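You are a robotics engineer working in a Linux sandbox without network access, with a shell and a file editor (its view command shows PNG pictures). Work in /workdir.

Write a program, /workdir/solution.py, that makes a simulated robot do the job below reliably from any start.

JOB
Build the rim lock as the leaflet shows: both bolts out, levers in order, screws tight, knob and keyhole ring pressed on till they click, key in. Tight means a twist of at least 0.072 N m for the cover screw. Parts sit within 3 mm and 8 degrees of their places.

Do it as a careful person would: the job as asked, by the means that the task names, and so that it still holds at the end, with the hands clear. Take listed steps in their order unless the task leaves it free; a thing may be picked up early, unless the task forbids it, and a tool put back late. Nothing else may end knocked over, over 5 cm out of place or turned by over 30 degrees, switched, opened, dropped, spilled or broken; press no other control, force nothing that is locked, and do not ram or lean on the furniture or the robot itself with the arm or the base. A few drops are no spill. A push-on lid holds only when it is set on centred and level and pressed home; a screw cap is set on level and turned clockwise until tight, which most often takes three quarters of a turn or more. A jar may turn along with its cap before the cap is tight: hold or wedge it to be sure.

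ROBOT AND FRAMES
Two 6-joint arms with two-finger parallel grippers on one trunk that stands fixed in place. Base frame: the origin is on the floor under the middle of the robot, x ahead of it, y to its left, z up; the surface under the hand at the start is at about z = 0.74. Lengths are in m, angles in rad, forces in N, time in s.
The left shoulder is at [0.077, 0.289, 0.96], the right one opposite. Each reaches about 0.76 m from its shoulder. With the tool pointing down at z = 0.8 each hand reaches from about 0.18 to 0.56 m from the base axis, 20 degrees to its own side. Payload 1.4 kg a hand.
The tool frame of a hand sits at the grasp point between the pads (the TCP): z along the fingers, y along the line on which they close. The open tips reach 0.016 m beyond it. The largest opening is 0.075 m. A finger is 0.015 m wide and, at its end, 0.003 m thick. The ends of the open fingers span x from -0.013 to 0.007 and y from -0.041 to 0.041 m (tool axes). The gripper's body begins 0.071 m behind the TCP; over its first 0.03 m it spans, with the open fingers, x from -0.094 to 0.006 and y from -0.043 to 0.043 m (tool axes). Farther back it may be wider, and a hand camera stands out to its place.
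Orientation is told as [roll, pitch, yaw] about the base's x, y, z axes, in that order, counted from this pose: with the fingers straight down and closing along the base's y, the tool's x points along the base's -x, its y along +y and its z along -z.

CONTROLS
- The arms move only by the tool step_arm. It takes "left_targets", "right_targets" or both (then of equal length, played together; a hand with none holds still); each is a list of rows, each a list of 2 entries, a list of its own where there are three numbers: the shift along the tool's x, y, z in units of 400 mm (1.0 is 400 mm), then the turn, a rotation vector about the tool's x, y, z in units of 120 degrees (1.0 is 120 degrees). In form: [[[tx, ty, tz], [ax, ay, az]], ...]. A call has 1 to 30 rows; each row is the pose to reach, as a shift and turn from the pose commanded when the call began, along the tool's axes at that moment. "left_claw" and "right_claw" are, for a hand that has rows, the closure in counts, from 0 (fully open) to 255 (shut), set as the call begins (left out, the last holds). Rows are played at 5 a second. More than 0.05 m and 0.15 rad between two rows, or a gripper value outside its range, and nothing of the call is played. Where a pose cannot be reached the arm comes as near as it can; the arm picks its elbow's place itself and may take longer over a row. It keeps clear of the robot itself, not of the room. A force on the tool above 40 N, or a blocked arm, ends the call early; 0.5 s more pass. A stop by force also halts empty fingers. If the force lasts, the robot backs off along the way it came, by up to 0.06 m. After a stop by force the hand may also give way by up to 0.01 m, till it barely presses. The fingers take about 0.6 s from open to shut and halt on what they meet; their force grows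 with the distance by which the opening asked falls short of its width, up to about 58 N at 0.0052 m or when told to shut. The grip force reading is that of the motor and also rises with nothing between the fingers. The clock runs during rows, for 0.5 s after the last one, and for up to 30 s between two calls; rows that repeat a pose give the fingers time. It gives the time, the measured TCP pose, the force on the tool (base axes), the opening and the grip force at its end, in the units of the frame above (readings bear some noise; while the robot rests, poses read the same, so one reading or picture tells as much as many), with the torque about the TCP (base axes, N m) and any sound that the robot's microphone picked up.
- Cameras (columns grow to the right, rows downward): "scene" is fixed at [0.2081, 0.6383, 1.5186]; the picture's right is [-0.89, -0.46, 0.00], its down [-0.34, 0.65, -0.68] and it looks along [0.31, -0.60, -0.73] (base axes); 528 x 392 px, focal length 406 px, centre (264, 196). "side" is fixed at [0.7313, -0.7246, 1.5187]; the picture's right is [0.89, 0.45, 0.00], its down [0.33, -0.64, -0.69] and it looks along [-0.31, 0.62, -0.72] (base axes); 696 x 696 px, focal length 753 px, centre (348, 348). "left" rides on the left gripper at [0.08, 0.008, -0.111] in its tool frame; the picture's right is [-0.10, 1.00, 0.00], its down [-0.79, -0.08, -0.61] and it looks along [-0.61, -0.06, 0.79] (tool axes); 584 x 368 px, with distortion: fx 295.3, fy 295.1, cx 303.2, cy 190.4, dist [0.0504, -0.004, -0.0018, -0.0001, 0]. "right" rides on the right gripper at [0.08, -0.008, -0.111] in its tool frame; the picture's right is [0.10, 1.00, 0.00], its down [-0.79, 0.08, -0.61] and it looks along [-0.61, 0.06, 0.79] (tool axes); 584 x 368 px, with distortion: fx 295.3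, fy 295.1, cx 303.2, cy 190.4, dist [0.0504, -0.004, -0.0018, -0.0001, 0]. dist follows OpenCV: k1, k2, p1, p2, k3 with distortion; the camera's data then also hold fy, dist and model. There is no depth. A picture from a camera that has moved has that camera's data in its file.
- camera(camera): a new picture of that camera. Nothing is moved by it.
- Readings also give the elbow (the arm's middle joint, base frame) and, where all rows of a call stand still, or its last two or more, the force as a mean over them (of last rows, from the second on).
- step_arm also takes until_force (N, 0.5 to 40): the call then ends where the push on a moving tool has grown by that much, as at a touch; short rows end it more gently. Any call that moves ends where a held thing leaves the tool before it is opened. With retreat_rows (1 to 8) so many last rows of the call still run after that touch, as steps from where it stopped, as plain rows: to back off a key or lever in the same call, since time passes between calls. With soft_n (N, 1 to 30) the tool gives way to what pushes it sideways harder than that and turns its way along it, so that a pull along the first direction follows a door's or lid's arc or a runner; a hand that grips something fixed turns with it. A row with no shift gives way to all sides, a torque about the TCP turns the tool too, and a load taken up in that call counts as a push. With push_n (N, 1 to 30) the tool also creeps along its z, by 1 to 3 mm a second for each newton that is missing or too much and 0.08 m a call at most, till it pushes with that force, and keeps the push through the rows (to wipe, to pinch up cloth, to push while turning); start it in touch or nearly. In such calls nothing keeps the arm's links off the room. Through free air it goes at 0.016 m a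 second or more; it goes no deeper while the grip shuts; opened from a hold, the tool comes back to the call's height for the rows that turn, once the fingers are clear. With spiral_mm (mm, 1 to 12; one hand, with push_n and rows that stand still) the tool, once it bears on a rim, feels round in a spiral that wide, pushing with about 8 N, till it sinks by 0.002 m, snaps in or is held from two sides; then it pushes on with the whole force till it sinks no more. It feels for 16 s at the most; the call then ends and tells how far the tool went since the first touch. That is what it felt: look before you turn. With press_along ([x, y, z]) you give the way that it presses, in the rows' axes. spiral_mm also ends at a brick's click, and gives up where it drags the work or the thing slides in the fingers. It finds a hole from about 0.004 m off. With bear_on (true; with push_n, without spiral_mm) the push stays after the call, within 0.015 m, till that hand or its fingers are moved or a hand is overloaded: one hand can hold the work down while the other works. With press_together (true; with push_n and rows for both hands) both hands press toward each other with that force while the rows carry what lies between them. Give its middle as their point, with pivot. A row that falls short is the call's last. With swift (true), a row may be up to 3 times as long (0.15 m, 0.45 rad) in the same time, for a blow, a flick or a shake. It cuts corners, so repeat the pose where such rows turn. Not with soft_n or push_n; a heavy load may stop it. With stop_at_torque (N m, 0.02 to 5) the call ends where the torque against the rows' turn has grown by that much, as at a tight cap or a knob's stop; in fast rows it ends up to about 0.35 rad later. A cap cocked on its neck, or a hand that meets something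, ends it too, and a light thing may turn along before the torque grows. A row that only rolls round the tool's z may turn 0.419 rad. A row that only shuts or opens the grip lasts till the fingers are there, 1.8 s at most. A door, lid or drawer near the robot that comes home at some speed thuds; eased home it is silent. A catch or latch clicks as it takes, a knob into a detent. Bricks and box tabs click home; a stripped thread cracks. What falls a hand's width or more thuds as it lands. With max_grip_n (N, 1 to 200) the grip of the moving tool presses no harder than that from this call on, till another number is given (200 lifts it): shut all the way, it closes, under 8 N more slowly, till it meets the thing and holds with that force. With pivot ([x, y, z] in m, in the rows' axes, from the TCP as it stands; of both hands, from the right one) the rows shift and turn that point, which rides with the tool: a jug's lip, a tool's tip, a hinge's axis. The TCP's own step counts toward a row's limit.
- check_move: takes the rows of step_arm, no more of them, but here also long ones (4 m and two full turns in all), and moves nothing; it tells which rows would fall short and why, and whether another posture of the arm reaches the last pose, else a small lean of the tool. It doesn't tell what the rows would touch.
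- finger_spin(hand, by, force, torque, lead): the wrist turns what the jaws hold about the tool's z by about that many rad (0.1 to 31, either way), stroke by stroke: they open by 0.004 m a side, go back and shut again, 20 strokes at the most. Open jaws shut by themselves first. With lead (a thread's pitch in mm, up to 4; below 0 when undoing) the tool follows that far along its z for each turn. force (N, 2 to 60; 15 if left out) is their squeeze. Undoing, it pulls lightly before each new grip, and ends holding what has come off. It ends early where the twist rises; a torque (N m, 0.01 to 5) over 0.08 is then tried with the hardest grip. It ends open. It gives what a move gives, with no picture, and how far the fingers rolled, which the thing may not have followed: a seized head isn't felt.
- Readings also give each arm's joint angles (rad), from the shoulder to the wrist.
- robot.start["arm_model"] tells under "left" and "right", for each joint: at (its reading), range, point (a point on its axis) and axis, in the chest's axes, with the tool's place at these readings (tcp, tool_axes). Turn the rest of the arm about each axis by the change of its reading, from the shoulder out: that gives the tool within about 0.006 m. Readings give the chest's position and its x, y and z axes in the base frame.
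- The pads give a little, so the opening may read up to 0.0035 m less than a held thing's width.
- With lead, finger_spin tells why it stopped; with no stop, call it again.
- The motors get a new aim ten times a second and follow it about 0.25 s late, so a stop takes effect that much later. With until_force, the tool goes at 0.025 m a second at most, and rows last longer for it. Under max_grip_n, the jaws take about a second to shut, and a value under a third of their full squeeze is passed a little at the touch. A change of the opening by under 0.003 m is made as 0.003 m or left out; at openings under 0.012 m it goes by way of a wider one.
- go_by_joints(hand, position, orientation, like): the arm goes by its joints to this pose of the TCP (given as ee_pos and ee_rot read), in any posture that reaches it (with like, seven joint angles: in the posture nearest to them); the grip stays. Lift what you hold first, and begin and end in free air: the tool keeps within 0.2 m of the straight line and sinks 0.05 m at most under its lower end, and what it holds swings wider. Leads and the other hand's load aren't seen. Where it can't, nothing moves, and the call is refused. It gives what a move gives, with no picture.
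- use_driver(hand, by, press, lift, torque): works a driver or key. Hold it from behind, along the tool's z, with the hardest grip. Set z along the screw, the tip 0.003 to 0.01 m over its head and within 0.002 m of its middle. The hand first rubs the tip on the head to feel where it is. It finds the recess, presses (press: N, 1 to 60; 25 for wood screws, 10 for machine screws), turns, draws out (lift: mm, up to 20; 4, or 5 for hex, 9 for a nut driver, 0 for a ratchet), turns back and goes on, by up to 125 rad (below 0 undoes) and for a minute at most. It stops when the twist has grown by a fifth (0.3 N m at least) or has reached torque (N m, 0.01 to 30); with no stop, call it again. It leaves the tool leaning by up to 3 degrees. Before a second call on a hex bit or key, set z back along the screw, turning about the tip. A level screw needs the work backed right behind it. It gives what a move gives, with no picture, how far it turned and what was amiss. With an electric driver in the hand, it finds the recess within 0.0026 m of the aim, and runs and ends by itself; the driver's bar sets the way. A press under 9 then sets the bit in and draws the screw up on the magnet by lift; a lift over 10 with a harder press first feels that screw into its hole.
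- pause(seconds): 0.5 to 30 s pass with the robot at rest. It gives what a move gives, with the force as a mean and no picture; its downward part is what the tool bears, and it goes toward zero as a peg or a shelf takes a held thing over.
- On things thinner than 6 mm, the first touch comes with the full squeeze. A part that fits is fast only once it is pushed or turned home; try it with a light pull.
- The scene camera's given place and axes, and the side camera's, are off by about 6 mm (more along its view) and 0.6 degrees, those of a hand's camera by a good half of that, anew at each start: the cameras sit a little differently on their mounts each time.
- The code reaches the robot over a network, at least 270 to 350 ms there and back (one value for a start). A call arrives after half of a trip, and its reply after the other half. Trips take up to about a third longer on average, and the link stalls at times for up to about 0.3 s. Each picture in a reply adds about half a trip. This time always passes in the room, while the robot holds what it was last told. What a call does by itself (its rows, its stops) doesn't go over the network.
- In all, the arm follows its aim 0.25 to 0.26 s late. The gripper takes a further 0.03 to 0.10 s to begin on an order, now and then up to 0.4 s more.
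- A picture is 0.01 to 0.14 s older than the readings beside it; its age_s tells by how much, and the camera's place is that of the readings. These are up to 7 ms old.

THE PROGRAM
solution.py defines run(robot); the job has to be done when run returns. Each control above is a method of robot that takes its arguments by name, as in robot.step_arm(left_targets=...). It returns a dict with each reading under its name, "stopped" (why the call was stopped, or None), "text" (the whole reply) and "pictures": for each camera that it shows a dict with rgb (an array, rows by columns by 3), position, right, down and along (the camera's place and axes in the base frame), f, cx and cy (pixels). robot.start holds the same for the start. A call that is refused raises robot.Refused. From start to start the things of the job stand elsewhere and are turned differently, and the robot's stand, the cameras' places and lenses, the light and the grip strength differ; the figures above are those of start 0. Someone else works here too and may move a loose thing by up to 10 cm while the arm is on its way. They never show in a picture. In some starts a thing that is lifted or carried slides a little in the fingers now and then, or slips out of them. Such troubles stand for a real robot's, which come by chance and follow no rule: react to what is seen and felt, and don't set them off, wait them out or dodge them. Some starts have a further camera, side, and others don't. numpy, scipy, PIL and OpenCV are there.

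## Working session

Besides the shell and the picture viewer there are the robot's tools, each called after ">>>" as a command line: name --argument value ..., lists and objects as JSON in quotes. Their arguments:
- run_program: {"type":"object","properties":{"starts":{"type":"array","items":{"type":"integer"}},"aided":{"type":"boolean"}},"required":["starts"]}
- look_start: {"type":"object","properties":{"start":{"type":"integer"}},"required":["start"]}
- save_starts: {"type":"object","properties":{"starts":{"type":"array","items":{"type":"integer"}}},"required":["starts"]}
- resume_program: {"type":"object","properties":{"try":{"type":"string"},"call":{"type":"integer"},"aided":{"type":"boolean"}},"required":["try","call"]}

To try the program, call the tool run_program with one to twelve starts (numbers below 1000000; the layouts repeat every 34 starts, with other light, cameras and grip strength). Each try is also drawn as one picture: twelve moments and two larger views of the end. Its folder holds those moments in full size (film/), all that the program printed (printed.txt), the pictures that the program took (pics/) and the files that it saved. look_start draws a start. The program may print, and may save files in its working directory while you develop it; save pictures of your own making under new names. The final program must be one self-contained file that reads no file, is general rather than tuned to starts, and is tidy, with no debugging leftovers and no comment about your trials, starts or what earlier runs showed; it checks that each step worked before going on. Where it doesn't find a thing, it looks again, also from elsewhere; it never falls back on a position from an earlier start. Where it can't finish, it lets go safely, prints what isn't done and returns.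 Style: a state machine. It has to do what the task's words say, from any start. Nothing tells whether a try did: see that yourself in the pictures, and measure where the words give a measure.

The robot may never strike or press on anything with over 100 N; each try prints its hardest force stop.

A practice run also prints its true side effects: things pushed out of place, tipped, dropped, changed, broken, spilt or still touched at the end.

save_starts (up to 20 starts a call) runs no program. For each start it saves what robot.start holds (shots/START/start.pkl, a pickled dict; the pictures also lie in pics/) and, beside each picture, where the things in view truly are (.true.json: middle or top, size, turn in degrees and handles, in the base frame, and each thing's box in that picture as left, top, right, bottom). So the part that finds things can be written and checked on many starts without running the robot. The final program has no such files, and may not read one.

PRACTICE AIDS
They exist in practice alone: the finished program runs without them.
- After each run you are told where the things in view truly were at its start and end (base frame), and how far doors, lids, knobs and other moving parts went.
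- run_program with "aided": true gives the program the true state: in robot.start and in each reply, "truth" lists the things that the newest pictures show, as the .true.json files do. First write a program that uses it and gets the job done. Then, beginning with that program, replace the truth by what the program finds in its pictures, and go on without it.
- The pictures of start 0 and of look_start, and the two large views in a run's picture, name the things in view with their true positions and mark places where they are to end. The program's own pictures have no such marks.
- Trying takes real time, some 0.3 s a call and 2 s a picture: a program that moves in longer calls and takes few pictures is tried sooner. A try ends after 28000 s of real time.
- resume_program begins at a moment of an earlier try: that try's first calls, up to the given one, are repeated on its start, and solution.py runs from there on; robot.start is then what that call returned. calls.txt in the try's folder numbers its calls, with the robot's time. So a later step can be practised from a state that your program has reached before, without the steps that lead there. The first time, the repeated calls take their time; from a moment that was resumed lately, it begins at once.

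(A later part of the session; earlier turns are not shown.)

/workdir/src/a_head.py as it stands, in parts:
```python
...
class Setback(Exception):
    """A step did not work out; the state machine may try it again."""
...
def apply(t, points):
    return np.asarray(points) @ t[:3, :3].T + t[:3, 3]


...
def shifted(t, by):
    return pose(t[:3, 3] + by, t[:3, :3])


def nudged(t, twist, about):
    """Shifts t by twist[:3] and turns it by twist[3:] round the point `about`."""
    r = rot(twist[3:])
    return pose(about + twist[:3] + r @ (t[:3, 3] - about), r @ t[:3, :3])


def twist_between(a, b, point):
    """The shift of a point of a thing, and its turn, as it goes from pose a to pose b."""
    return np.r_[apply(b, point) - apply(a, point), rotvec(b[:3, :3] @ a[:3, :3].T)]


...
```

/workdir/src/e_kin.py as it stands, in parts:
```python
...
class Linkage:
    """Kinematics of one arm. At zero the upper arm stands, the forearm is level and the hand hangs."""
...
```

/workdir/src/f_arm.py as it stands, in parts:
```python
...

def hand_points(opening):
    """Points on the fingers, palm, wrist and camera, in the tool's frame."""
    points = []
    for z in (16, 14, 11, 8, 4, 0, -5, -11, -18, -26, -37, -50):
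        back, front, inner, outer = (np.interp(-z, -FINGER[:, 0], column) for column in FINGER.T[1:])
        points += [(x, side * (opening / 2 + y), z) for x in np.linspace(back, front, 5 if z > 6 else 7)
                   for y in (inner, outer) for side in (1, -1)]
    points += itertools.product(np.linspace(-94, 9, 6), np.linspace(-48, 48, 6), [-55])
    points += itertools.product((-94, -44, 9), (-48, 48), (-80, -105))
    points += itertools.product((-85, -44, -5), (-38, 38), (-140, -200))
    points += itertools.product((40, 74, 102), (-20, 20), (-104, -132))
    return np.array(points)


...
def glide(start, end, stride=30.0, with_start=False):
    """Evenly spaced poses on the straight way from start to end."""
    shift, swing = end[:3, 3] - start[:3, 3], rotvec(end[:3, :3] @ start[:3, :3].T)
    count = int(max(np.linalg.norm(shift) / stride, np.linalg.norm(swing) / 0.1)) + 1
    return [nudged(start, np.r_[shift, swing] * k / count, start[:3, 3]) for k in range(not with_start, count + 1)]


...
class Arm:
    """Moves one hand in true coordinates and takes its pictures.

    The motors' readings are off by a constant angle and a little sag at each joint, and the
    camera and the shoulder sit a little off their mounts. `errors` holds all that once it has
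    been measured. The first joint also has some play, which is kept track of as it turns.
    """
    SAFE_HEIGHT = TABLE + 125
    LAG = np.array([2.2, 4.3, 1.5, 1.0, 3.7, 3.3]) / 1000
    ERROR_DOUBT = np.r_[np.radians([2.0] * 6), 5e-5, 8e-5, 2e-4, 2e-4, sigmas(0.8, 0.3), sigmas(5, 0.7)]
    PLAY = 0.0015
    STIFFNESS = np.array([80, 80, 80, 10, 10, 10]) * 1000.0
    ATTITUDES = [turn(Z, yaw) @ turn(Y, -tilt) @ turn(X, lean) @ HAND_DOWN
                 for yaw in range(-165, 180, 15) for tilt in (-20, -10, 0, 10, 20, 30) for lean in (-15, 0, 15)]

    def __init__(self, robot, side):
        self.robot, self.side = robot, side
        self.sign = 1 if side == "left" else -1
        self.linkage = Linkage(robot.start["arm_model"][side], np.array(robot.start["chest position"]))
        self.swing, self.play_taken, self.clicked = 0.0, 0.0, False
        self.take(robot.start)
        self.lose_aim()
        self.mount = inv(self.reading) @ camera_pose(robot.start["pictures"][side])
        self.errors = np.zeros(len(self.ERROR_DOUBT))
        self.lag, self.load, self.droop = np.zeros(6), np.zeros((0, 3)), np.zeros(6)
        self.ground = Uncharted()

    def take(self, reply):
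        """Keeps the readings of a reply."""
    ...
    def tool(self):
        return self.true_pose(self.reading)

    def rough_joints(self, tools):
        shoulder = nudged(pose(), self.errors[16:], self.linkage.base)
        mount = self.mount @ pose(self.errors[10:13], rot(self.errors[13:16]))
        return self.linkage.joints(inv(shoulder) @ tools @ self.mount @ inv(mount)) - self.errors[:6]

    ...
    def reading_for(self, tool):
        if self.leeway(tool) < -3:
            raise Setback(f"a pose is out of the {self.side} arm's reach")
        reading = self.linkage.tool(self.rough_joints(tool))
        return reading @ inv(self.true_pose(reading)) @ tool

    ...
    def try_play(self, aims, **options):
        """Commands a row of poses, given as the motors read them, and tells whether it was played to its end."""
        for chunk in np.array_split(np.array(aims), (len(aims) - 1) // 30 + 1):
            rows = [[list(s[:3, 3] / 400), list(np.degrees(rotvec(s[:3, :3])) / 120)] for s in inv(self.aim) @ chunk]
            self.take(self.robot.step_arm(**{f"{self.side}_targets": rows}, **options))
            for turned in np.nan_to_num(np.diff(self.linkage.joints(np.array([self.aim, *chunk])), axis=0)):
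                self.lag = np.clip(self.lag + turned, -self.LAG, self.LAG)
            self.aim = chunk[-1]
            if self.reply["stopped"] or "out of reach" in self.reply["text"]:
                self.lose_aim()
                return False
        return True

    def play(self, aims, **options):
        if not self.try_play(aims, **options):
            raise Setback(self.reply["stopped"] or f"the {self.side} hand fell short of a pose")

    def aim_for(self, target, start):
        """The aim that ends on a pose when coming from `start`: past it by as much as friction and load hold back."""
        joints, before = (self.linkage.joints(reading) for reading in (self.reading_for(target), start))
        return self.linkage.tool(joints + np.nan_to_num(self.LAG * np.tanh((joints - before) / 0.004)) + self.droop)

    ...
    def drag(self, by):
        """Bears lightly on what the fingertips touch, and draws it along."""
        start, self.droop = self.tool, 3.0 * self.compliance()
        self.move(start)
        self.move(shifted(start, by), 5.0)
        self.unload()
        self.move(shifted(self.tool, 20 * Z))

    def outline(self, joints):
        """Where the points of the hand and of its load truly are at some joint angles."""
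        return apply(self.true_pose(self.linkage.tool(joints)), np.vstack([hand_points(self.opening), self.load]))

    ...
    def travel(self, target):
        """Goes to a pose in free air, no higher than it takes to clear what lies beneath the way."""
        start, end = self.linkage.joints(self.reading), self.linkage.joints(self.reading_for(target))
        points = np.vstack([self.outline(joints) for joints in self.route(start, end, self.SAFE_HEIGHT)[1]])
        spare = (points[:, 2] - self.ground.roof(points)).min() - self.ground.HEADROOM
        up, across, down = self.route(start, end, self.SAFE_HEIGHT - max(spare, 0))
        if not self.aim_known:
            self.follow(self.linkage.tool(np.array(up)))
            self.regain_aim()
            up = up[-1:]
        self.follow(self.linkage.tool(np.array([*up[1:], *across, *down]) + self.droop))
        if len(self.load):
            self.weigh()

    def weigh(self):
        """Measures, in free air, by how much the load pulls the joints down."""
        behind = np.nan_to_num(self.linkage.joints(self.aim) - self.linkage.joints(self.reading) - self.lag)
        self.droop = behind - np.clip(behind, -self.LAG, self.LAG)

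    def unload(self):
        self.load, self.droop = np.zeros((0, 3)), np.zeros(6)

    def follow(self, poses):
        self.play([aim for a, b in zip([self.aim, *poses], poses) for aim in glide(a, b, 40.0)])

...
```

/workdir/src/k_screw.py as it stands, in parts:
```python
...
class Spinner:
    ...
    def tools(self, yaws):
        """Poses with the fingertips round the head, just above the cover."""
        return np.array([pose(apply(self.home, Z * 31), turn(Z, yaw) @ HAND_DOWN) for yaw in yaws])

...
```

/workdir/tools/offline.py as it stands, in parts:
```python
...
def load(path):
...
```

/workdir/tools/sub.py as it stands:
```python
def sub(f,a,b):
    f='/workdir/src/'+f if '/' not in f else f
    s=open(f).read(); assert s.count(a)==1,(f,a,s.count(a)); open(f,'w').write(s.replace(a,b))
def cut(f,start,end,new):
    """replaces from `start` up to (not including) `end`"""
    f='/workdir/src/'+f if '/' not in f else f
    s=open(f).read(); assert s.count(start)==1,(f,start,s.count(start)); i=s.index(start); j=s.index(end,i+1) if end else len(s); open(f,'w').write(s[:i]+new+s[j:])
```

```bash
cd /workdir && cat src/j_plan.py src/d_wfit.py src/c_shapes.py
```

```text
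# ---------------------------------------------------------------- choosing hands and grips

RELEASE = 3.5
HAND = hand_points(0)
SPREAD = hand_points(1) - HAND
SIGHT = np.linspace((80, 0, -111), (15, 0, 16), 10)
MARGIN = np.clip(-HAND[:, 2] - 10, 0, 35) / 5


def moved(tools, by):
    tools = tools.copy()
    tools[..., :3, 3] += by
    return tools


def hand_at(tools, openings):
    return apply_each(tools, HAND + SPREAD * np.asarray(openings)[..., None, None])


def spread_out(tools, costs, count):
    """Indices of up to so many cheap grips that differ in their attitudes."""
    costs, chosen = costs.copy(), []
    while len(chosen) < count and np.isfinite(costs).any():
        chosen.append(costs.argmin())
        likeness = (tools[:, :3, :3] * tools[chosen[-1], :3, :3]).sum((1, 2))
        costs += np.exp((likeness - 3) * 8)
        costs[chosen[-1]] = np.inf
    return np.array(chosen, int)


@dataclass
class Plan:
    """A hand takes a part and puts it home, or sets it down at `stop`, or holds it out there for the other.

    With `drag` it only lays a fingertip on the part and draws it that far.
    """
    cost: float = np.inf
    arm: Arm = None
    grip: Grip = None
    stop: np.ndarray = None
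    taker: Arm = None
    taker_grip: Grip = None
    drag: np.ndarray = None


def cheapest(*plans):
    return min(plans, key=lambda plan: plan.cost, default=Plan())


class Planner:
    """Weighs all grips of a part by reach and clearance, for each hand and each way to its home."""
    RELAY, HANDOVER = 3.0, 3.5
    MEETING = np.array([330.0, 0.0, TABLE + 190])

    def __init__(self, bench, part):
        self.bench, self.part, self.others = bench, part, bench.others(part)
        grips = [g for g in part.grips if (part.shape.gap(hand_at(g.tool, g.width + g.slack)) - MARGIN).min() > 0.4]
        self.grips = [Grip(twin @ g.tool, g.width, g.slack, g.cost, g.final) for twin in part.twins for g in grips]
        self.tools, self.widths, self.slacks, self.own, final = (np.array([getattr(g, key) for g in self.grips])
                                                                 for key in ("tool", "width", "slack", "cost", "final"))
        self.own += part.shunned(self.tools)
        self.home = {}
        for arm in bench.arms:
            costs = np.full(len(final), np.inf)
            costs[final] = self.home_costs(arm, self.tools[final], self.widths[final])
            self.home[arm] = np.tile(costs.reshape(len(part.twins), -1).min(0), len(part.twins))

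    # ---- what a pose of the hand costs

    def reach_costs(self, arm, tools, rise):
        leeway = np.minimum(arm.leeway(tools), arm.leeway(moved(tools, rise)))
        return np.where(leeway > 2, 5 / np.maximum(leeway, 1) + 2.5 * (1 + tools[..., 2, 2]), np.inf)

    def costs(self, arm, tools, widths, slacks, rise, most=400):
        """The cost of each pose of the hand, which comes to it from `rise` away."""
        costs = self.reach_costs(arm, tools, rise)
        ok = np.isfinite(costs) & (platform_gap(apply_each(tools, SIGHT)) > 8).all(1)
        heights = tools[ok, 2, :3] @ HAND.T + tools[ok, 2, :3] @ SPREAD.T * widths[ok, None] + tools[ok, 2, 3:]
        ok[ok] = (heights - MARGIN > TABLE - 0.6).all(1)
        rise = np.broadcast_to(rise, (len(tools), 3))
        for some in np.array_split(np.flatnonzero(ok), ok.sum() // most + 1):
            points = hand_at(tools[some], (widths + slacks)[some])
            free = ((self.bench.leaflet_gap(points) > MARGIN) & (platform_gap(points) > 25)).all(1)
            room = np.min([(gaps(points + share * rise[some, None], self.others) - MARGIN).min(1)
                           for share in (0, 0.2, 0.5)], axis=0)
            cluttered = (self.bench.clutter.gap(points) < MARGIN + 1).mean(1)
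            costs[some] += np.where(free & (room > 0), np.maximum(3 - room, 0) ** 2 / 4, np.inf) + 4 * np.sqrt(cluttered)
        return np.where(ok, costs, np.inf)

    def home_costs(self, arm, tools, widths, lift=0.0):
        home = shifted(self.bench.case.where @ self.part.home, Z * (self.part.drop + lift))
        steepness = unit(apply_each(home @ tools, SIGHT[:1])[:, 0] - apply(home, self.part.tip))[:, 2]
        return self.costs(arm, home @ tools, widths, RELEASE, Z * (self.part.entry + 15)) + 2 * (1 - steepness)

    def pick_costs(self, arm, where, among=slice(None)):
        tools = where @ self.tools[among]
        return self.costs(arm, tools, self.widths[among], self.slacks[among], 30 * way_in(tools)) + self.own[among]

    def down_costs(self, arm, places, tools, widths):
        """What it costs to set the part down in some grips, and by how much it falls as the fingers touch first."""
        falls = np.maximum(TABLE - hand_at(places @ tools, widths)[..., 2].min(1), 0)
        return self.costs(arm, moved(places @ tools, falls[:, None] * Z), widths, 8, 35 * Z) + falls / 3, falls

    # ---- the ways home

    def without_stop(self, picks):
        plans = []
        for arm, costs in picks.items():
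            g = np.argmin(costs + self.home[arm])
            plans.append(Plan(costs[g] + self.home[arm][g], arm, self.grips[g]))
        return cheapest(*plans)

    def handovers(self, arm, among):
        """For each of some grips, the best plan that passes the part on to the other hand."""
        taker = next(other for other in self.bench.arms if other is not arm)
        onward = self.home[taker] + self.own
        takes = spread_out(self.tools, onward, 40)
        attitudes = Rotation.random(700, random_state=0).as_matrix()
        stops = np.array([pose(self.MEETING - r @ self.part.shape.centre, r) for r in attitudes])
        give, take = (self.reach_costs(a, t := stops[:, None] @ self.tools[k], -45 * t[..., :3, 2])
                      + 3 * np.maximum(a.sign * t[..., 1, 2] + 0.4, 0) for a, k in ((arm, among), (taker, takes)))
        plans = []
        for column, g in enumerate(among):
            giver = [(shape, self.tools[g] @ where) for shape, where in hand_shapes(self.widths[g] + RELEASE)]
            room = np.min([(gaps(hand_at(self.tools[takes] @ pose(-Z * back), (self.widths + self.slacks)[takes]), giver)
                            - MARGIN).min(1, initial=99) for back in (0, 15)], axis=0)
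            total = give[:, column, None] + take + onward[takes] + np.where(room > 0.5, 3 / np.maximum(room, 0.5), np.inf)
            plans.append(Plan())
            if np.isfinite(total).any():
                stop, t = np.unravel_index(total.argmin(), total.shape)
                plans[-1] = Plan(total.min() + self.HANDOVER, arm, self.grips[g], stops[stop], taker, self.grips[takes[t]])
        return plans

    def with_handover(self, picks):
        plans = []
        for arm, costs in picks.items():
            among = spread_out(self.tools, costs, 25)
            for g, plan in zip(among, self.handovers(arm, among)):
                plan.cost += costs[g]
                plans.append(plan)
        return cheapest(*plans)

    def free_places(self, rest):
        """Poses on the table, in one attitude, with room all round."""
        rng = np.random.default_rng(len(self.part.failed_grips))
        places = np.array([flat(x, y, TABLE, yaw) @ rest for x, y, yaw in rng.uniform((250, -400, 0), (520, 400, 360), (2500, 3))])
        points = apply_each(places, self.part.shape.some(60))
        room = np.minimum(gaps(points, self.others), self.bench.clutter.gap(points)).min(1)
        return places[(room > min(11, room.max() - 0.1)) & (points[..., 0].min(1) > 225)][:600]

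    def with_relay(self, picks, rest, onward):
        """The best plan that sets the part down, in that attitude, where a hand can take it better."""
        places = self.free_places(rest)
        upright = 3 * (1 + (rest @ self.tools)[:, 2, 2])
        firsts = {arm: spread_out(self.tools, costs + upright, 30) for arm, costs in picks.items()}
        seconds = {arm: spread_out(self.tools, costs + self.own + upright, 40) for arm, costs in onward.items()}
        rough = sum(np.min([(self.reach_costs(arm, places[:, None] @ self.tools[among], 45 * Z) + costs[arm][among])
                            .min(1, initial=np.inf) for arm, among in side.items()], axis=0)
                    for side, costs in ((firsts, picks), (seconds, onward)))
        best = Plan()
        for place in places[np.argsort(rough)[:25]]:
            again = min((self.pick_costs(arm, place, among) + onward[arm][among]).min(initial=np.inf)
                        for arm, among in seconds.items())
            for arm, among in firsts.items():
                costs, falls = self.down_costs(arm, place, self.tools[among], self.widths[among])
                total = picks[arm][among] + costs + again + self.RELAY
                if total.min(initial=np.inf) < best.cost:
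                    k = total.argmin()
                    best = Plan(total[k], arm, self.grips[among[k]], shifted(place, falls[k] * Z))
        return best

    def drags(self):
        """The shifts along the bench that have room, and what taking the part costs after each."""
        part = self.part
        points = apply(part.where, part.shape.some(80))
        among = np.flatnonzero((part.where @ self.tools)[:, 2, 2] < -0.5)
        among = among[::len(among) // 700 + 1]
        for by in (turn(Z, yaw) @ X * length for yaw in range(0, 360, 30) for length in (25, 55, 90)):
            swept = points + np.linspace(by / 6, by, 8)[:, None] + Z
            if gaps(swept, self.others).min() > 0 and self.bench.clutter.gap(swept[-1]).min() > 0 and swept[..., 0].min() > 215:
                cost = min(self.pick_costs(arm, shifted(part.where, by), among).min(initial=np.inf) for arm in self.bench.arms)
                yield by, min(cost, 20 + (part.middle + by)[0] / 50) + np.linalg.norm(by) / 40

    def with_drag(self):
        """The best plan that draws the part, under a fingertip, to where it can be taken."""
        part, plans = self.part, []
        skin = apply(part.where, part.shape.skin)
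        crest = skin[skin[:, 2] > skin[:, 2].max() - 1.5]
        turns = Rotation.random(5000, random_state=len(part.failed_grips)).as_matrix()
        drags = sorted(self.drags(), key=lambda drag: drag[1])[:5]
        for arm, opening in itertools.product(self.bench.arms, (0.0, WIDEST)):
            spot = crest[np.argmin(np.linalg.norm(crest - arm.linkage.base, axis=1)
                                   + 2 * np.linalg.norm(crest - part.middle, axis=1))]
            tips = hand_points(opening)[:20] @ np.swapaxes(turns, 1, 2)
            lowest = np.exp(tips[..., 2:].min(1, keepdims=True) - tips[..., 2:])
            tools = np.array([pose(spot - tip, r) for tip, r in zip((tips * lowest).sum(1) / lowest.sum(1), turns)])
            tools = tools[(turns[:, 2, 2] < -0.3) & (turns[:, 2, 0] < 0.6)]
            widths = np.full(len(tools), opening)
            costs = self.costs(arm, tools, widths, 0, 20 * Z) + opening / 50 + part.shunned(inv(part.where) @ tools)
            among = np.argsort(costs)[:60]
            for by, onward in drags:
                total = costs[among] + sum(self.costs(arm, moved(tools[among], share * by), widths[among], 0, 20 * Z)
                                           for share in (0.5, 1)) / 4
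                tool = inv(part.where) @ tools[among[total.argmin()]]
                plans.append(Plan(total.min() + onward, arm, Grip(tool, opening, 0, 0, False), drag=by))
        return cheapest(*plans)

    def for_pressing(self):
        """The hand and grip that take the part most nearly upright in its home."""
        home = self.bench.case.where @ self.part.home
        slants = np.degrees(np.arccos(np.clip(-(home @ self.tools)[:, 2, 2], -1, 1)))
        return self.without_stop({arm: self.pick_costs(arm, home) + slants for arm in self.bench.arms})

    def best(self):
        part = self.part
        picks = {arm: self.pick_costs(arm, part.where) for arm in self.bench.arms}
        upright = lying(part.shape, part.rests[0][:3, :3])
        plan = self.without_stop(picks)
        if plan.cost > self.RELAY + 1.5:
            plan = cheapest(plan, self.with_relay(picks, upright, self.home))
        if plan.cost > self.HANDOVER + 3:
            plan = cheapest(plan, self.with_handover(picks))
        if not np.isfinite(plan.cost):
            rest = lying(part.shape, part.where[:3, :3])
            onward = {arm: np.full(len(self.grips), np.inf) for arm in self.bench.arms}
            for arm, costs in onward.items():
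                among = spread_out(self.tools, self.own + 10 * (1 + (rest @ self.tools)[:, 2, 2]), 25)
                costs[among] = [p.cost for p in self.handovers(arm, among)]
            plan = self.with_relay(picks, rest, onward)
        return plan if np.isfinite(plan.cost) else self.with_drag()

    def face_home(self, hold):
        """Takes the held part as that of its twins which goes home best, and tells whether it can go home at all."""
        in_hands = hold.in_hand @ self.part.twins
        costs = self.home_costs(hold.arm, np.linalg.inv(in_hands), np.full(len(in_hands), hold.grip.width), 2.0)
        hold.in_hand, hold.seat = in_hands[costs.argmin()], hold.seat @ self.part.twins[costs.argmin()]
        return np.isfinite(costs.min())

    def way_down(self, hold):
        """A place on the table for a part that is in a hand, in its usual attitude if that can be."""
        for attitude in (self.part.rests[0], hold.where):
            places = self.free_places(lying(self.part.shape, attitude[:3, :3]))
            costs, falls = self.down_costs(hold.arm, places, inv(hold.in_hand), np.full(len(places), hold.arm.opening))
            if np.isfinite(costs).any():
                return shifted(places[costs.argmin()], falls[costs.argmin()] * Z)
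        raise Setback(f"there is no place to set the {self.part.name} down")

def twist_about(frame, twist):
    """The motion, in the base frame, of a twist given in the axes of `frame`."""
    return frame @ pose(twist[:3], rot(twist[3:])) @ inv(frame)


def pixel_motion(view, points, frame):
    """How the points' pixels move with each of the six parts of a twist."""
    axes = frame[:3, :3].T
    moves = [*axes, *np.cross(axes[:, None], points - frame[:3, 3])]
    uv = view.project(points)
    return np.stack([(view.project(points + 1e-3 * move) - uv) * 1e3 for move in moves], -1)


class Match:
    """Lays a shape's edges over those in some pictures."""

    def __init__(self, views, shape, others=(), cue="shade"):
        self.views, self.shape, self.others, self.cue = views, shape, others, cue
        self.covariance = None

    def _edges(self, where, most):
        """For each picture, up to `most` of the visible edge pieces in the shape's own frame."""
        for view in self.views:
            points, tangents = view.visible_edges(self.shape, where, self.others, most)
            if len(points) > 5:
                yield view, points, tangents

    def search(self, guess, frame, *ranges):
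        """The best of the poses on a grid of twists (six ranges, in mm and degrees) about `frame`."""
        twists = np.array(list(itertools.product(*ranges))) * sigmas(1, 1)
        total = -1e-4 * np.linalg.norm(twists, axis=1)
        for view, points, tangents in self._edges(guess, 500):
            points, tangents = apply(guess, points), tangents @ guess[:3, :3].T
            uv, normals, lengths = view.outline(points, tangents)
            motion = pixel_motion(view, points, frame).reshape(-1, 6)
            for chunk in np.array_split(np.arange(len(twists)), len(twists) // 2000 + 1):
                moved = uv + (twists[chunk] @ motion.T).reshape(len(chunk), -1, 2)
                contrast = view.contrast(moved, normals, self.cue, coarse=True)
                total[chunk] += (contrast / (contrast + 2)) @ np.minimum(lengths, 1.5)
        return twist_about(frame, twists[total.argmax()]) @ guess

    def refine(self, guess, frame, doubt, spreads=(2.5, 1.5, 1, 0.7, 0.7)):
        """Least-squares pose near the guess; `doubt` holds the guess's spread in the axes of `frame`."""
        twist, where = np.zeros(6), guess
        for step, spread in enumerate(spreads):
            if step in (0, len(spreads) - 2):
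                edges = list(self._edges(where, 2500))
            normal, pull = np.diag(doubt ** -2.0), -twist / doubt ** 2
            for view, points, tangents in edges:
                points = apply(where, points)
                uv, normals, lengths = view.outline(points, tangents @ where[:3, :3].T)
                offsets, trust = view.edge_offsets(uv, normals, spread, self.cue)
                rows = np.einsum("nik,ni->nk", pixel_motion(view, points, frame), normals)
                weights = trust * np.minimum(lengths, 1.5) / (2 + spread ** 2)
                normal += (rows.T * weights) @ rows
                pull += rows.T @ (weights * offsets)
            twist += np.linalg.solve(normal, pull * (1.5 if step < len(spreads) - 1 else 1))
            where = twist_about(frame, twist) @ guess
        axes = np.kron(np.eye(2), frame[:3, :3])
        self.covariance = axes @ np.linalg.inv(normal) @ axes.T
        return where

    def score(self, where):
        """The share, from 0 to 1, of the shape's visible edges that the pictures bear out."""
        found, expected = 0.0, 15.0
        for view, points, tangents in self._edges(where, 1500):
            uv, normals, lengths = view.outline(apply(where, points), tangents @ where[:3, :3].T)
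            found += view.edge_offsets(uv, normals, 0.7, self.cue)[1] @ np.minimum(lengths, 1.5)
            expected += np.minimum(lengths, 1.5).sum()
        return found / expected

# ---------------------------------------------------------------- the things on the bench
# The case's frame has its origin on the table, x toward the bolts and y toward the keyhole.

PIVOT, HUB, KEYHOLE, RING_SEAT = (-18, 12), (-44, -18), (8, 33), (8, 37)
SCREW_HOLES, DOWELS = ((-60, 30), (58, 43)), ((-26, 46), (-66, -46))
LATCH_LINE, FLOOR, RIM, LID = -38, 12, 31, 34
WIDEST = 75.0
LEAFLET_FOOT, LEAFLET_SLOPE, LEAFLET_TOP = 560, 0.55, 270    # it leans back, and stands no nearer than that
# Sections through a finger, in the tool's frame: z, x from, x to, y from, y to.
FINGER = np.array([(16, -5.2, 5.7, 0, 2.7), (-11.4, -29.6, 6.1, 0, 7.3), (-50, -63.5, 6.8, 3, 22.8),
                   (-65, -63.5, 8, 3, 24)])


def case_shape():
    wall = (arc(73, 54, 2, 0, 90) + arc(-73, 54, 2, 90, 180) + arc(-73, -54, 2, 180, 270) + arc(73, -54, 2, 270, 360)
            + [(75, -48.9), (71, -48.9), (71, -52), (-71, -52), (-71, 52), (71, 52), (71, 24.9), (75, 24.9)])
    solids = [Prism(rect(-100, 100, -75, 75, 5), 0, 8), box(-89, -77, -20, 20, 8, 16),
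              Prism(rect(-75, 75, -56, 56, 2), 8, FLOOR), Prism(wall, FLOOR, RIM), box(71, 75, -27.1, -0.9, FLOOR, RIM),
              post(*PIVOT, 2.7, FLOOR, 30.5, chamfer=0.6), post(-35.6, -48, 2, FLOOR, 26),
              post(*KEYHOLE, 6, FLOOR, 17, bore=3.9), post(*HUB, 12, FLOOR, 16, bore=10)]
    solids += [post(*xy, 5.9, FLOOR, RIM, bore=2.7) for xy in SCREW_HOLES]
    solids += [post(*xy, 2.4, FLOOR, 35.2, chamfer=0.6) for xy in DOWELS]
    for s in (1, -1):
        solids += [box(x, x + 24, *sorted((s * 57.4, s * 70.2)), 8, 16) for x in (-64, 40)]
        solids += [box(26, 50, *sorted((LATCH_LINE + s * 6.8, LATCH_LINE + s * 10)), FLOOR, 19.5),
                   box(20, 26, *sorted((LATCH_LINE + s * 5.4, LATCH_LINE + s * 10)), FLOOR, 27)]
    return Shape(*solids)


def cover_shape():
    keyhole = arc(*KEYHOLE, 3.95, 127, 413) + [(10.4, 45.6), (5.6, 45.6)]
    holes = [arc(*xy, 3.1) for xy in SCREW_HOLES + DOWELS] + [keyhole, arc(*HUB, 6.25)]
    return Shape(Prism(rect(-75, 75, -56, 56, 2), 0, 3, holes), post(*HUB, 11.9, 3, 14.5, bore=6.25),
                 Prism(arc(*RING_SEAT, 11.9), 3, 7.2, [keyhole]))


def lever_shape():
    outline = (arc(0, 0, 9.5, 98, 262) + [(32.5, -14)] + arc(61, -11, 3, 270, 360) + arc(61, 11, 3, 0, 90)
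               + [(33.5, 14), (30, 10.2), (26.5, 9.2), (23, 10.2), (20.3, 12.3)])
    return Shape(Prism(outline, 0, 3, [arc(0, 0, 3.35), rect(34.3, 41.8, -5.6, 5.6), rect(48.3, 56, -5.6, 5.6)]))


def key_shape():
    a = np.linspace(0, 2 * np.pi, 76)
    return Shape(post(0, 0, 3, 0, 63), box(-1.5, 1.5, 0, 11, 5.7, 17.7),
                 Wire(np.c_[14.2 * np.sin(a), 0 * a, 73.5 - 9.7 * np.cos(a)], 1.8))


def knob_shape():
    a = np.radians(np.linspace(-90, 90, 25))
    return Shape(post(0, 0, 11.2, 0, 30), Lathe(np.c_[24.4 * np.cos(a), 32.3 + 16 * np.sin(a)]))


def finger_shape(side):
    """One finger with its pad at y = 0."""
    corners = [[(x, side * y, z) for x in (x0, x1) for y in (y0, y1)] for z, x0, x1, y0, y1 in FINGER]
    return Shape(*[Hull(a + b) for a, b in zip(corners, corners[1:])])


def open_jaws(sign):
    """The outline of the open fingers and of the rails behind them, as the hand's own camera sees it."""
    finger = np.array([(-52.82, 39.7, -38), (-17.71, 37.5, 2.04), (-5.02, 37.5, 16.05), (5.71, 37.5, 16.05),
                       (5.71, 40.17, 16.05), (6.08, 44.77, -11.34), (6.56, 55.82, -39)])
    return Sketch(finger, finger * (1, -1, 1), [(8.21, sign * y, -64.24) for y in (4, 28)],
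                  [(0.86, sign * y, -70.49) for y in (-6, -20)])


CASE, COVER, LEVER, KEY, KNOB = case_shape(), cover_shape(), lever_shape(), key_shape(), knob_shape()
RACK = Shape(box(-18, 72, -145, 145, 0, 6), box(14.8, 19.2, -140, 140, 6, 14), box(55, 59.5, -140, 140, 6, 14))
STAND = Shape(box(-60, 20, -22, 22, 0, 18), box(20, 100.5, -22, 22, 0, 11))
DEADBOLT = Shape(Prism(rect(-9.5, 70.5, -10, 10), 0, 3, [arc(0, 0, 3.6, 90, 270) + arc(13.5, 0, 3.6, -90, 90)]),
                 box(70.5, 106.6, -12, 12, 0, 16), box(49.8, 53.8, -2, 2, 3, 19))
LATCH = Shape(box(0, 5.2, -5, 5, 0, 15.5), box(5.2, 110.5, -5, 5, 0, 3.5),
              Prism([(110.5, -10), (132.4, -10), (144.5, 6), (144.5, 10), (110.5, 10)], 0, 16))
FOLLOWER = Shape(post(0, 0, 8.9, 0, 18, bore=7), Prism(arc(0, 0, 8), 0, 18, [rect(-4.5, 4.5, -4.5, 4.5)]),
                 box(8, 31, -3.5, 3.5, 7, 12))
SPRING = Shape(post(0, 0, 5.6, -13.5, 13.5, bore=3.9))
SCREW = Shape(post(0, 0, 2.45, 0, 14), post(0, 0, 4.4, 14, 17.8, chamfer=0.6))
SPINDLE = Shape(box(-4, 4, -4, 4, 0, 34), post(0, 0, 3.85, 34, 54, chamfer=1))
ROSE = Shape(Lathe([(12.45, 0), (23, 0), (23, 2.2), (20.9, 4.9), (17, 7.2), (12.45, 7.6)]))
RING = Shape(post(0, 0, 16, 0, 9, bore=12.7))
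RING.creases[:, 6:] = np.tile(np.sign(RING.creases[:, 2:3] - 4.5) * Z, 2)    # its walls mirror the dark cover
FINGERS = {side: finger_shape(side) for side in (1, -1)}
PALM = Shape(box(-94, 9, -46, 46, -100, -50))
```

```bash
cd /workdir && cat tools/mk.py tools/sub.py tools/ortho.py tools/resurvey.py; ls runs tools; df -h /workdir | tail -1
```

```text
#!/usr/bin/env python3
"""mk.py [--resume RUN CALL] [--stop EXPR] [--state NAME] [--extra FILE] [--final]: builds solution.py"""
import argparse,glob,pickle,zlib,base64,cv2,os
from picfile import picfile
p=argparse.ArgumentParser(); p.add_argument('--resume',nargs=2); p.add_argument('--stop',default='False'); p.add_argument('--state'); p.add_argument('--extra'); p.add_argument('--final',action='store_true'); a=p.parse_args()
s=''.join(open(f).read() for f in sorted(glob.glob('/workdir/src/*.py')))
if not a.final:
    s=s.replace('\ndef run(robot):','\ndef final_run(robot):')+open('/workdir/dev/wrap.py').read(); blob=None
    if a.resume:
        run=a.resume[0]; d=pickle.load(open('/workdir/runs/%s/snap/%s.pkl'%tuple(a.resume),'rb'))
        if d['clutter'] is True: d['clutter']=__import__('oldclutter').upgrade(pickle.load(open(f'/workdir/runs/{run}/clutter.pkl','rb')))
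        for recs in d.get('refs',{}).values():
            for r in recs:
                r['origin']=r['origin'] or run
                r['jpg']=cv2.imencode('.jpg',cv2.imread(picfile(r['origin'],r['vid']))[:,:,::-1].copy(),[cv2.IMWRITE_JPEG_QUALITY,95,cv2.IMWRITE_JPEG_SAMPLING_FACTOR,cv2.IMWRITE_JPEG_SAMPLING_FACTOR_444])[1]
        blob=base64.b85encode(zlib.compress(pickle.dumps(d)))
    s+='RESUME = %r\nSTART_STATE = %r\nSTOP = lambda job, state: %s\n'%(blob,a.state,a.stop)
    if a.extra: s+=open(a.extra).read()
compile(s,'solution.py','exec'); open('/workdir/solution.py','w').write(s); print(len(s))
def sub(f,a,b):
    f='/workdir/src/'+f if '/' not in f else f
    s=open(f).read(); assert s.count(a)==1,(f,a,s.count(a)); open(f,'w').write(s.replace(a,b))
def cut(f,start,end,new):
    """replaces from `start` up to (not including) `end`"""
    f='/workdir/src/'+f if '/' not in f else f
    s=open(f).read(); assert s.count(start)==1,(f,start,s.count(start)); i=s.index(start); j=s.index(end,i+1) if end else len(s); open(f,'w').write(s[:i]+new+s[j:])
import sys; sys.path.insert(0,'/workdir/tools')
from ev import *
def snaps(run): return sorted(int(os.path.basename(f)[:-4]) for f in glob.glob(f'/workdir/runs/{run}/snap/*.pkl'))
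def first(run):
    for c in snaps(run):
        d=pickle.load(open(f'/workdir/runs/{run}/snap/{c}.pkl','rb'))
        if d['clutter']: return d
def bench_views(run,d=None): return [Lazy(r,run) for k in ('bench_views','lock_views') for r in (d or first(run))['refs'][k]]
def ortho(views,frame,xs,ys,power=12):
    g=apply(frame,np.dstack([*np.meshgrid(xs,ys),np.zeros((len(ys),len(xs)))])); tot=0; W=1e-30
    for v in views:
        uv=v.project(g).astype(np.float32); free=(~silhouette(v,v.hand_shapes(),4)).astype(np.float32)
        w=cv2.remap(free,uv,None,cv2.INTER_NEAREST)*sharpness(g-v.eye)**power
        tot=tot+w[...,None]*cv2.remap(v.rgb,uv,None,cv2.INTER_CUBIC); W=W+w
    return (tot/W[...,None]).astype(np.uint8)
if __name__=='__main__':
    ims=[];L=[]
    for run in sys.argv[1:]:
        d=first(run)
        if not d: continue
        V=bench_views(run,d); xs=np.arange(-580,580,2.2); ys=np.arange(-830,-170,2.2)
        F=pose((0,0,TABLE+8),np.array([[0,-1,0],[-1,0,0],[0,0,-1.]])); im=ortho(V,F,xs,ys)
        for n,t in d['things'].items():
            if t['where'] is not None and any(k in n for k in('screw','spring','key','follow','ring','rose')):
                p=apply(inv(F),t['where'][:3,3]); cv2.circle(im,(int((p[0]+580)/2.2),int((p[1]+830)/2.2)),9,(255,0,0),1)
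        ims.append(im); L.append(run)
    mont(ims,3,labels=L)
import sys; sys.path.insert(0,'/workdir/tools')
from snap import *
import json
def pictures(run):
    out=[]
    for f in sorted(glob.glob(f'/workdir/runs/{run}/pics/*.json'),key=lambda f:int(os.path.basename(f).split('_')[0])):
        b=os.path.basename(f)[:-5]; k,side=b.split('_')[:2]
        if int(k) and side in('left','right'):
            p=json.load(open(f)); p['file']=f[:-4]+'png'; p['side']=side; p['call']=int(k); out.append(p)
    return out
def resurvey(run,keep=None):
    d=pickle.load(open(f'/workdir/runs/{run}/snap/0.pkl','rb')); r=R(); r.start=d['start']; B=Job(r).bench; P=pictures(run)
    nominal={a.side:a.mount.copy() for a in B.arms}
    def look(a):
        p=P.pop(0); assert p['side']==a.side; p['rgb']=cv2.imread(p['file'])[:,:,::-1].copy()
        rd=camera_pose(p)@inv(nominal[a.side]); q=a.linkage.joints(rd)[0]; a.play_taken=np.clip(a.play_taken+a.swing-q,-a.PLAY,a.PLAY); a.swing=q
        a.reading=nudged(rd,np.r_[0,0,0,Z*a.play_taken],a.linkage.base)
        v=View(p); v.arm,v.reading,v.shapes=a,a.reading,hand_shapes(75); a.place(v); return v
    for a in B.arms:
        a.look=lambda a=a:look(a); a.travel=a.set_opening=a.park=lambda *x:None
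    cal=B.calibrate
    def calibrate(s): B.last=s; cal(s)
    B.calibrate=calibrate
    B.look_twice=lambda *x:[]
    while B.clutter is None:
        try: B.survey()
        except Setback as e: print(e)
    return B
def save_sightings(run):
    B=resurvey(run); T=[B.case,B.rack,B.stand,*B.parts]
    pickle.dump(([(a.mount,a.errors) for a in B.arms],{t.name:t.where for t in T},[(B.arms.index(s.view.arm),s.view.reading,s.thing.name,s.seen,s.weight) for s in B.last]),open(f'/workdir/runs/{run}/sight.pkl','wb'))
def load_sightings(run):
    d=pickle.load(open(f'/workdir/runs/{run}/snap/0.pkl','rb')); r=R(); r.start=d['start']; B=Job(r).bench; A,W,SS=pickle.load(open(f'/workdir/runs/{run}/sight.pkl','rb'))
    T={t.name:t for t in [B.case,B.rack,B.stand,*B.parts]}
    for a,(m,e) in zip(B.arms,A): a.mount,a.errors=m,np.r_[e,np.zeros(len(Arm.ERROR_DOUBT)-len(e))]
    for k,w in W.items(): T[k].where=w
    S=[]
    for i,rd,k,seen,w in SS:
        s=Sighting.__new__(Sighting); s.view=R(); s.view.arm,s.view.reading=B.arms[i],rd; s.thing,s.seen,s.weight=T[k],seen,w; S.append(s)
    return B,S
if __name__=='__main__':
    for run in sys.argv[1:]: t=time.time(); save_sightings(run); print(run,time.time()-t,flush=True)
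runs:
003_start0
004_start0
005_start0
006_start0
007_start0
008_start0
009_start0
010_start1
011_start9
012_start0
012_start12
012_start15
012_start22
013_start0
013_start2
013_start3
013_start4
014_start2
015_start4
016_start0
016_start16
016_start19
016_start7
017_start19
018_start19
019_start19
020_start19
021_start19
022_start19
023_start19
024_start19
025_start19
026_start19
027_start19
028_start19
029_start19
030_start19
031_start19
032_start19
033_start19
034_start21
035_start18
035_start21
035_start23
035_start28
035_start30
036_start102
036_start103
036_start104
036_start105
036_start106
036_start107
036_start108
036_start109
036_start110
036_start111
036_start112
036_start113
037_start102
037_start113
038_start102
038_start105
038_start113
039_start105

tools:
ba.py
calfit.py
dimfit.py
dry.py
ev.py
fitparts.py
handfit.py
handfit2.py
hunt.py
jumps.py
kinfit.py
layouts.py
lib.py
mk.py
mont.py
offline.py
oldclutter.py
ortho.py
picfile.py
plans.py
resnap.py
resurvey.py
scores.py
sfm.py
snap.py
stats.py
sub.py
truth.py
/dev/vda        252G  3.0G   79G   4% /
```

```bash
cd /workdir && cat > /tmp/e1.py <<'EOF'
import sys; sys.path.insert(0,'/workdir/tools')
from sub import *
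f='f_arm.py'
sub(f,"""    LAG = np.array([2.2, 4.3, 1.5, 1.0, 3.7, 3.3]) / 1000
""","""    LAG = np.array([2.5, 3.5, 6.5, 6.5, 2.8, 3.0]) / 1000
    SHAKE = np.outer([1, -0.85, 0.7, -0.55, 0.4, -0.25, 0.1, 0], [8, 12, -11, 16, 12, 14]) / 1000
""")
sub(f,"""        self.lag, self.load, self.droop = np.zeros(6), np.zeros((0, 3)), np.zeros(6)
""","""        self.unload()
""")
sub(f,"""            for turned in np.nan_to_num(np.diff(self.linkage.joints(np.array([self.aim, *chunk])), axis=0)):
                self.lag = np.clip(self.lag + turned, -self.LAG, self.LAG)
""","")
cut(f,"    def aim_for(self, target, start):","    def outline(self, joints):",'''    def compliance(self, tool, point=TIPS):
        """By how much each joint's aim has to lead for every newton that a point of the tool presses down."""
        frames = self.linkage.frames(self.rough_joints(tool) + self.errors[:6])
        arms = [np.cross(apply(frames[-1], point) - f[:3, 3], f[:3, k])[2] for f, k in zip(frames, Linkage.AXES)]
        return np.nan_to_num(arms) / self.STIFFNESS

    def droop(self, tool):
        """By how much the load pulls each joint down."""
        return self.weight * self.compliance(tool, self.load.mean(0)) if self.weight else 0.0

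    def aims_for(self, tools, forces=0.0, point=TIPS):
        """Aims that take the hand from the first of some poses through the others, pressing down with some forces.

        Each leads its pose by as much as friction, the load and the force hold the joints back.
        """
        joints, lags = self.linkage.joints(np.array([self.reading_for(tool) for tool in tools])), [np.zeros(6)]
        for turned in np.nan_to_num(np.diff(joints, axis=0)):
            lags.append(np.clip(lags[-1] + 2 * turned, -self.LAG, self.LAG))
        leads = lags - self.droop(tools[-1]) + np.outer(forces, self.compliance(tools[-1], point))
        return list(self.linkage.tool(joints + leads)[1:])

    def move(self, target, stride=15.0, force=0.0):
        self.play(glide(self.aim, self.aims_for([self.tool, target], force)[0], stride))

    def rock(self, aims):
        """Plays aims that swing to and fro and die away, which leaves the first joint in the middle of its play."""
        self.play(glide(self.aim, aims[0], 15.0) + aims[1:])
        self.play_taken = 0.0
        self.take(self.reply)

    def ease(self, target, *onward, force=0.0):
        """Goes to a pose, shakes the friction out of the joints there, and goes on through some further poses."""
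        joints = self.linkage.joints(self.reading_for(target)) - self.droop(target)
        forces = force * np.linspace(0, 1, len(onward) + 1) ** 4
        self.rock([*self.linkage.tool(joints + np.r_[self.SHAKE[-1:], self.SHAKE]), *self.aims_for([target, *onward], forces)])

    def land(self, target, way, height, touch=False):
        """Comes straight down on a pose, and again if the fingertips end too far off. With `touch` they may stop on the table."""
        goal = shifted(target, -2 * touch * Z)
        for attempt in range(6):
            self.ease(*glide(shifted(goal, height * way), goal, 4.0, True))
            miss = twist_between(self.tool, target, TIPS)
            if touch:
                miss[2] = min(miss[2] + 1.0, 0)
            if np.linalg.norm(miss[:3] / (1.3, 1.3, 0.7)) < 1 + attempt / 5 or np.linalg.norm(miss[:3]) > 10:
                break
            goal = nudged(goal, 0.4 * miss, apply(goal, TIPS))
        if np.linalg.norm(miss[:3]) > 4:
            raise Setback(f"something is in the way of the {self.side} hand")

    def press(self):
        """Presses straight down, harder and harder, till something clicks or the robot will press no more."""
        start, compliance = self.aim, self.compliance(self.tool)
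        for force in (6, 10, 14, 18, 22, 26, 30, 33, 40):
            aim = self.linkage.tool(self.linkage.joints(start) + compliance * force)
            if not self.try_play(glide(self.aim, aim, 6.0) + [aim] * 2):
                return
            if self.clicked:
                break
        self.play(glide(self.aim, start, 10.0))

    def drag(self, by):
        """Bears lightly on what the fingertips touch, and draws it along."""
        start = self.tool
        self.move(start, force=3.0)
        self.move(shifted(start, by), 5.0, 3.0)
        self.move(shifted(self.tool, 20 * Z))

''')
sub(f,"""        self.follow(self.linkage.tool(np.array([*up[1:], *across, *down]) + self.droop))
        if len(self.load):
            self.weigh()

    def weigh(self):
        \"\"\"Measures, in free air, by how much the load pulls the joints down.\"\"\"
        behind = np.nan_to_num(self.linkage.joints(self.aim) - self.linkage.joints(self.reading) - self.lag)
        self.droop = behind - np.clip(behind, -self.LAG, self.LAG)

    def unload(self):
        self.load, self.droop = np.zeros((0, 3)), np.zeros(6)
""","""        self.follow(self.linkage.tool(np.array([*up[1:], *across, *down]) - self.droop(target)))

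    def unload(self):
        self.load, self.weight = np.zeros((0, 3)), 0.0
""")
sub(f,"""def hand_points(opening):""","""TIPS = 16 * Z


def hand_points(opening):""")
EOF
python3 /tmp/e1.py; grep -n "16 \* Z\|10 \* Z" src/*.py; cat src/b_shape.py | sed -n 150,271p
```

```text
src/f_arm.py:4:TIPS = 16 * Z
src/k_screw.py:49:            start = shifted(start, 0.7 * twist_between(arm.tool, tools[0], 16 * Z)[:3])
src/k_screw.py:68:        arm.move(shifted(arm.tool, 16 * Z))
src/l_job.py:95:        arm.settle(shifted(part.where @ grip.tool, 18 * way), 2.5, 16 * Z, way)

    def creases(self):
        rows, hull = [], self.hull
        for i, neighbours in enumerate(hull.neighbors):
            for k, j in enumerate(neighbours):
                if i < j and hull.equations[i, :3] @ hull.equations[j, :3] < 0.85:
                    a, b = hull.points[np.delete(hull.simplices[i], k)]
                    rows += crease(a, b, hull.equations[i, :3], hull.equations[j, :3])
        return rows

    def horizon(self, eye):
        return np.zeros((0, 9))


def box(x0, x1, y0, y1, z0, z1):
    return Prism(rect(x0, x1, y0, y1), z0, z1)


def post(x, y, radius, z0, z1, bore=0.0, chamfer=0.0):
    top = [(radius, z1 - chamfer), (radius - chamfer, z1)] if chamfer else [(radius, z1)]
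    return Lathe([(bore, z0), (radius, z0), *top, (bore, z1)], x, y)


class Shape:
    """A union of solids: its edges for the cameras, its voxels for hiding and clearance."""
    VOXEL = 0.5
    REACH = 12

    def __init__(self, *solids):
        self.solids = solids
        self.low = np.min([s.low for s in solids], axis=0)
        self.high = np.max([s.high for s in solids], axis=0)
        self.centre = (self.low + self.high) / 2
        self.radius = np.linalg.norm(self.high - self.centre)
        self.origin = np.floor(self.low) - 1
        self.voxels = np.zeros((np.ceil(self.high + 1 - self.origin) / self.VOXEL).astype(int), bool)
        for solid in solids:
            first, last = (((v - self.origin) / self.VOXEL).astype(int) for v in (solid.low, solid.high))
            block = tuple(slice(a, b + 1) for a, b in zip(first, last))
            self.voxels[block] |= solid.contains(*[o + (i + 0.5) * self.VOXEL
                                                   for o, i in zip(self.origin, np.ogrid[block])])
        self.creases = self._outer_creases()
        self.corners = [solid.corners() for solid in solids]
        coarse = np.pad(self.voxels[::2, ::2, ::2], self.REACH)
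        self.gaps = (ndimage.distance_transform_edt(~coarse) - 0.5).astype(np.float16)
        self.skin = np.argwhere(coarse & ~ndimage.binary_erosion(coarse)) - self.REACH + 0.25 + self.origin
        self.area = len(self.skin)
        self.skin = self.skin[np.random.default_rng(0).permutation(self.area)[:600]]

    def some(self, count):
        """Points spread over the surface."""
        return self.skin[:count]

    def _outer_creases(self):
        """Keeps the ridges and furrows of the union and drops the seams between solids."""
        rows = np.array([row for solid in self.solids for row in solid.creases()]).reshape(-1, 12)
        points, a, b = rows[:, :3], rows[:, 6:9], rows[:, 9:]
        across, out = unit(a - b), unit(a + b)
        filled = [np.any([s.contains(*(points + 0.2 * d).T) for s in self.solids], axis=0)
                  for d in (out, across, -across)]
        ridge = ~filled[0] & ~filled[1] & ~filled[2]
        furrow_a, furrow_b = filled[0] & ~filled[1] & filled[2], filled[0] & filled[1] & ~filled[2]
        rows[furrow_a, 9:] *= -1
        rows[furrow_b, 6:9] *= -1
        return rows[ridge | furrow_a | furrow_b]

    def edges(self, eye):
        """Rows of point, tangent and outward direction of the edges that face the eye."""
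        c = self.creases
        sight = unit(eye - c[:, :3])
        facing = np.maximum((c[:, 6:9] * sight).sum(1), (c[:, 9:] * sight).sum(1)) > 0.03
        c = c[facing]
        return np.vstack([np.c_[c[:, :6], unit(c[:, 6:9] + c[:, 9:])]] + [s.horizon(eye) for s in self.solids])

    def hides(self, points, eye):
        """Tells which of the points the shape hides from the eye."""
        sight = unit(eye - points) + 1e-9
        spans = (np.array([self.low, self.high])[:, None] - points) / sight
        enter, leave = np.maximum(spans.min(0).max(1), 0.5), spans.max(0).min(1)
        hidden = enter < leave
        if hidden.any():
            steps = np.arange(0, (leave - enter)[hidden].max(), 0.8)
            depth = np.minimum(enter[hidden, None] + steps, leave[hidden, None])
            cells = (points[hidden, None] - self.origin + sight[hidden, None] * depth[..., None]) / self.VOXEL
            hidden[hidden] = self.voxels[tuple(cells.astype(np.int32).T)].any(0)
        return hidden

    def gap(self, points):
        """Distance of each point from the shape, cut off at REACH."""
        cells = np.rint(points - self.origin + self.REACH - 0.25).astype(int)
        near = ((cells >= 0) & (cells < self.gaps.shape)).all(-1)
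        gaps = np.full(near.shape, float(self.REACH))
        gaps[near] = np.minimum(self.gaps[tuple(cells[near].T)], self.REACH)
        return gaps


class Sketch:
    """Lines that are always in plain sight."""

    def __init__(self, *lines):
        self.rows = np.array([np.r_[p, unit(b - a), 0, 0, 0] for line in map(np.array, lines)
                              for a, b in zip(line, line[1:]) for p in between(a, b, 0.7)])

    def edges(self, eye):
        return self.rows

    def hides(self, points, eye):
        return np.zeros(len(points), bool)


def gaps(points, things):
    """The least distance of each point from some things, each given as a shape and its pose."""
    least = np.full(points.shape[:-1], float(Shape.REACH))
    low, high = (extreme(points.reshape(-1, 3), axis=0, initial=start) for extreme, start in ((np.min, 1e4), (np.max, -1e4)))
    for shape, where in things:
        middle, radius = apply(where, shape.centre), shape.radius + Shape.REACH
        if np.linalg.norm(middle - np.clip(middle, low, high)) < radius:
            near = ((points - middle) ** 2).sum(-1) < radius ** 2
            least[near] = np.minimum(least[near], shape.gap(apply(inv(where), points[near])))
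    return least
```

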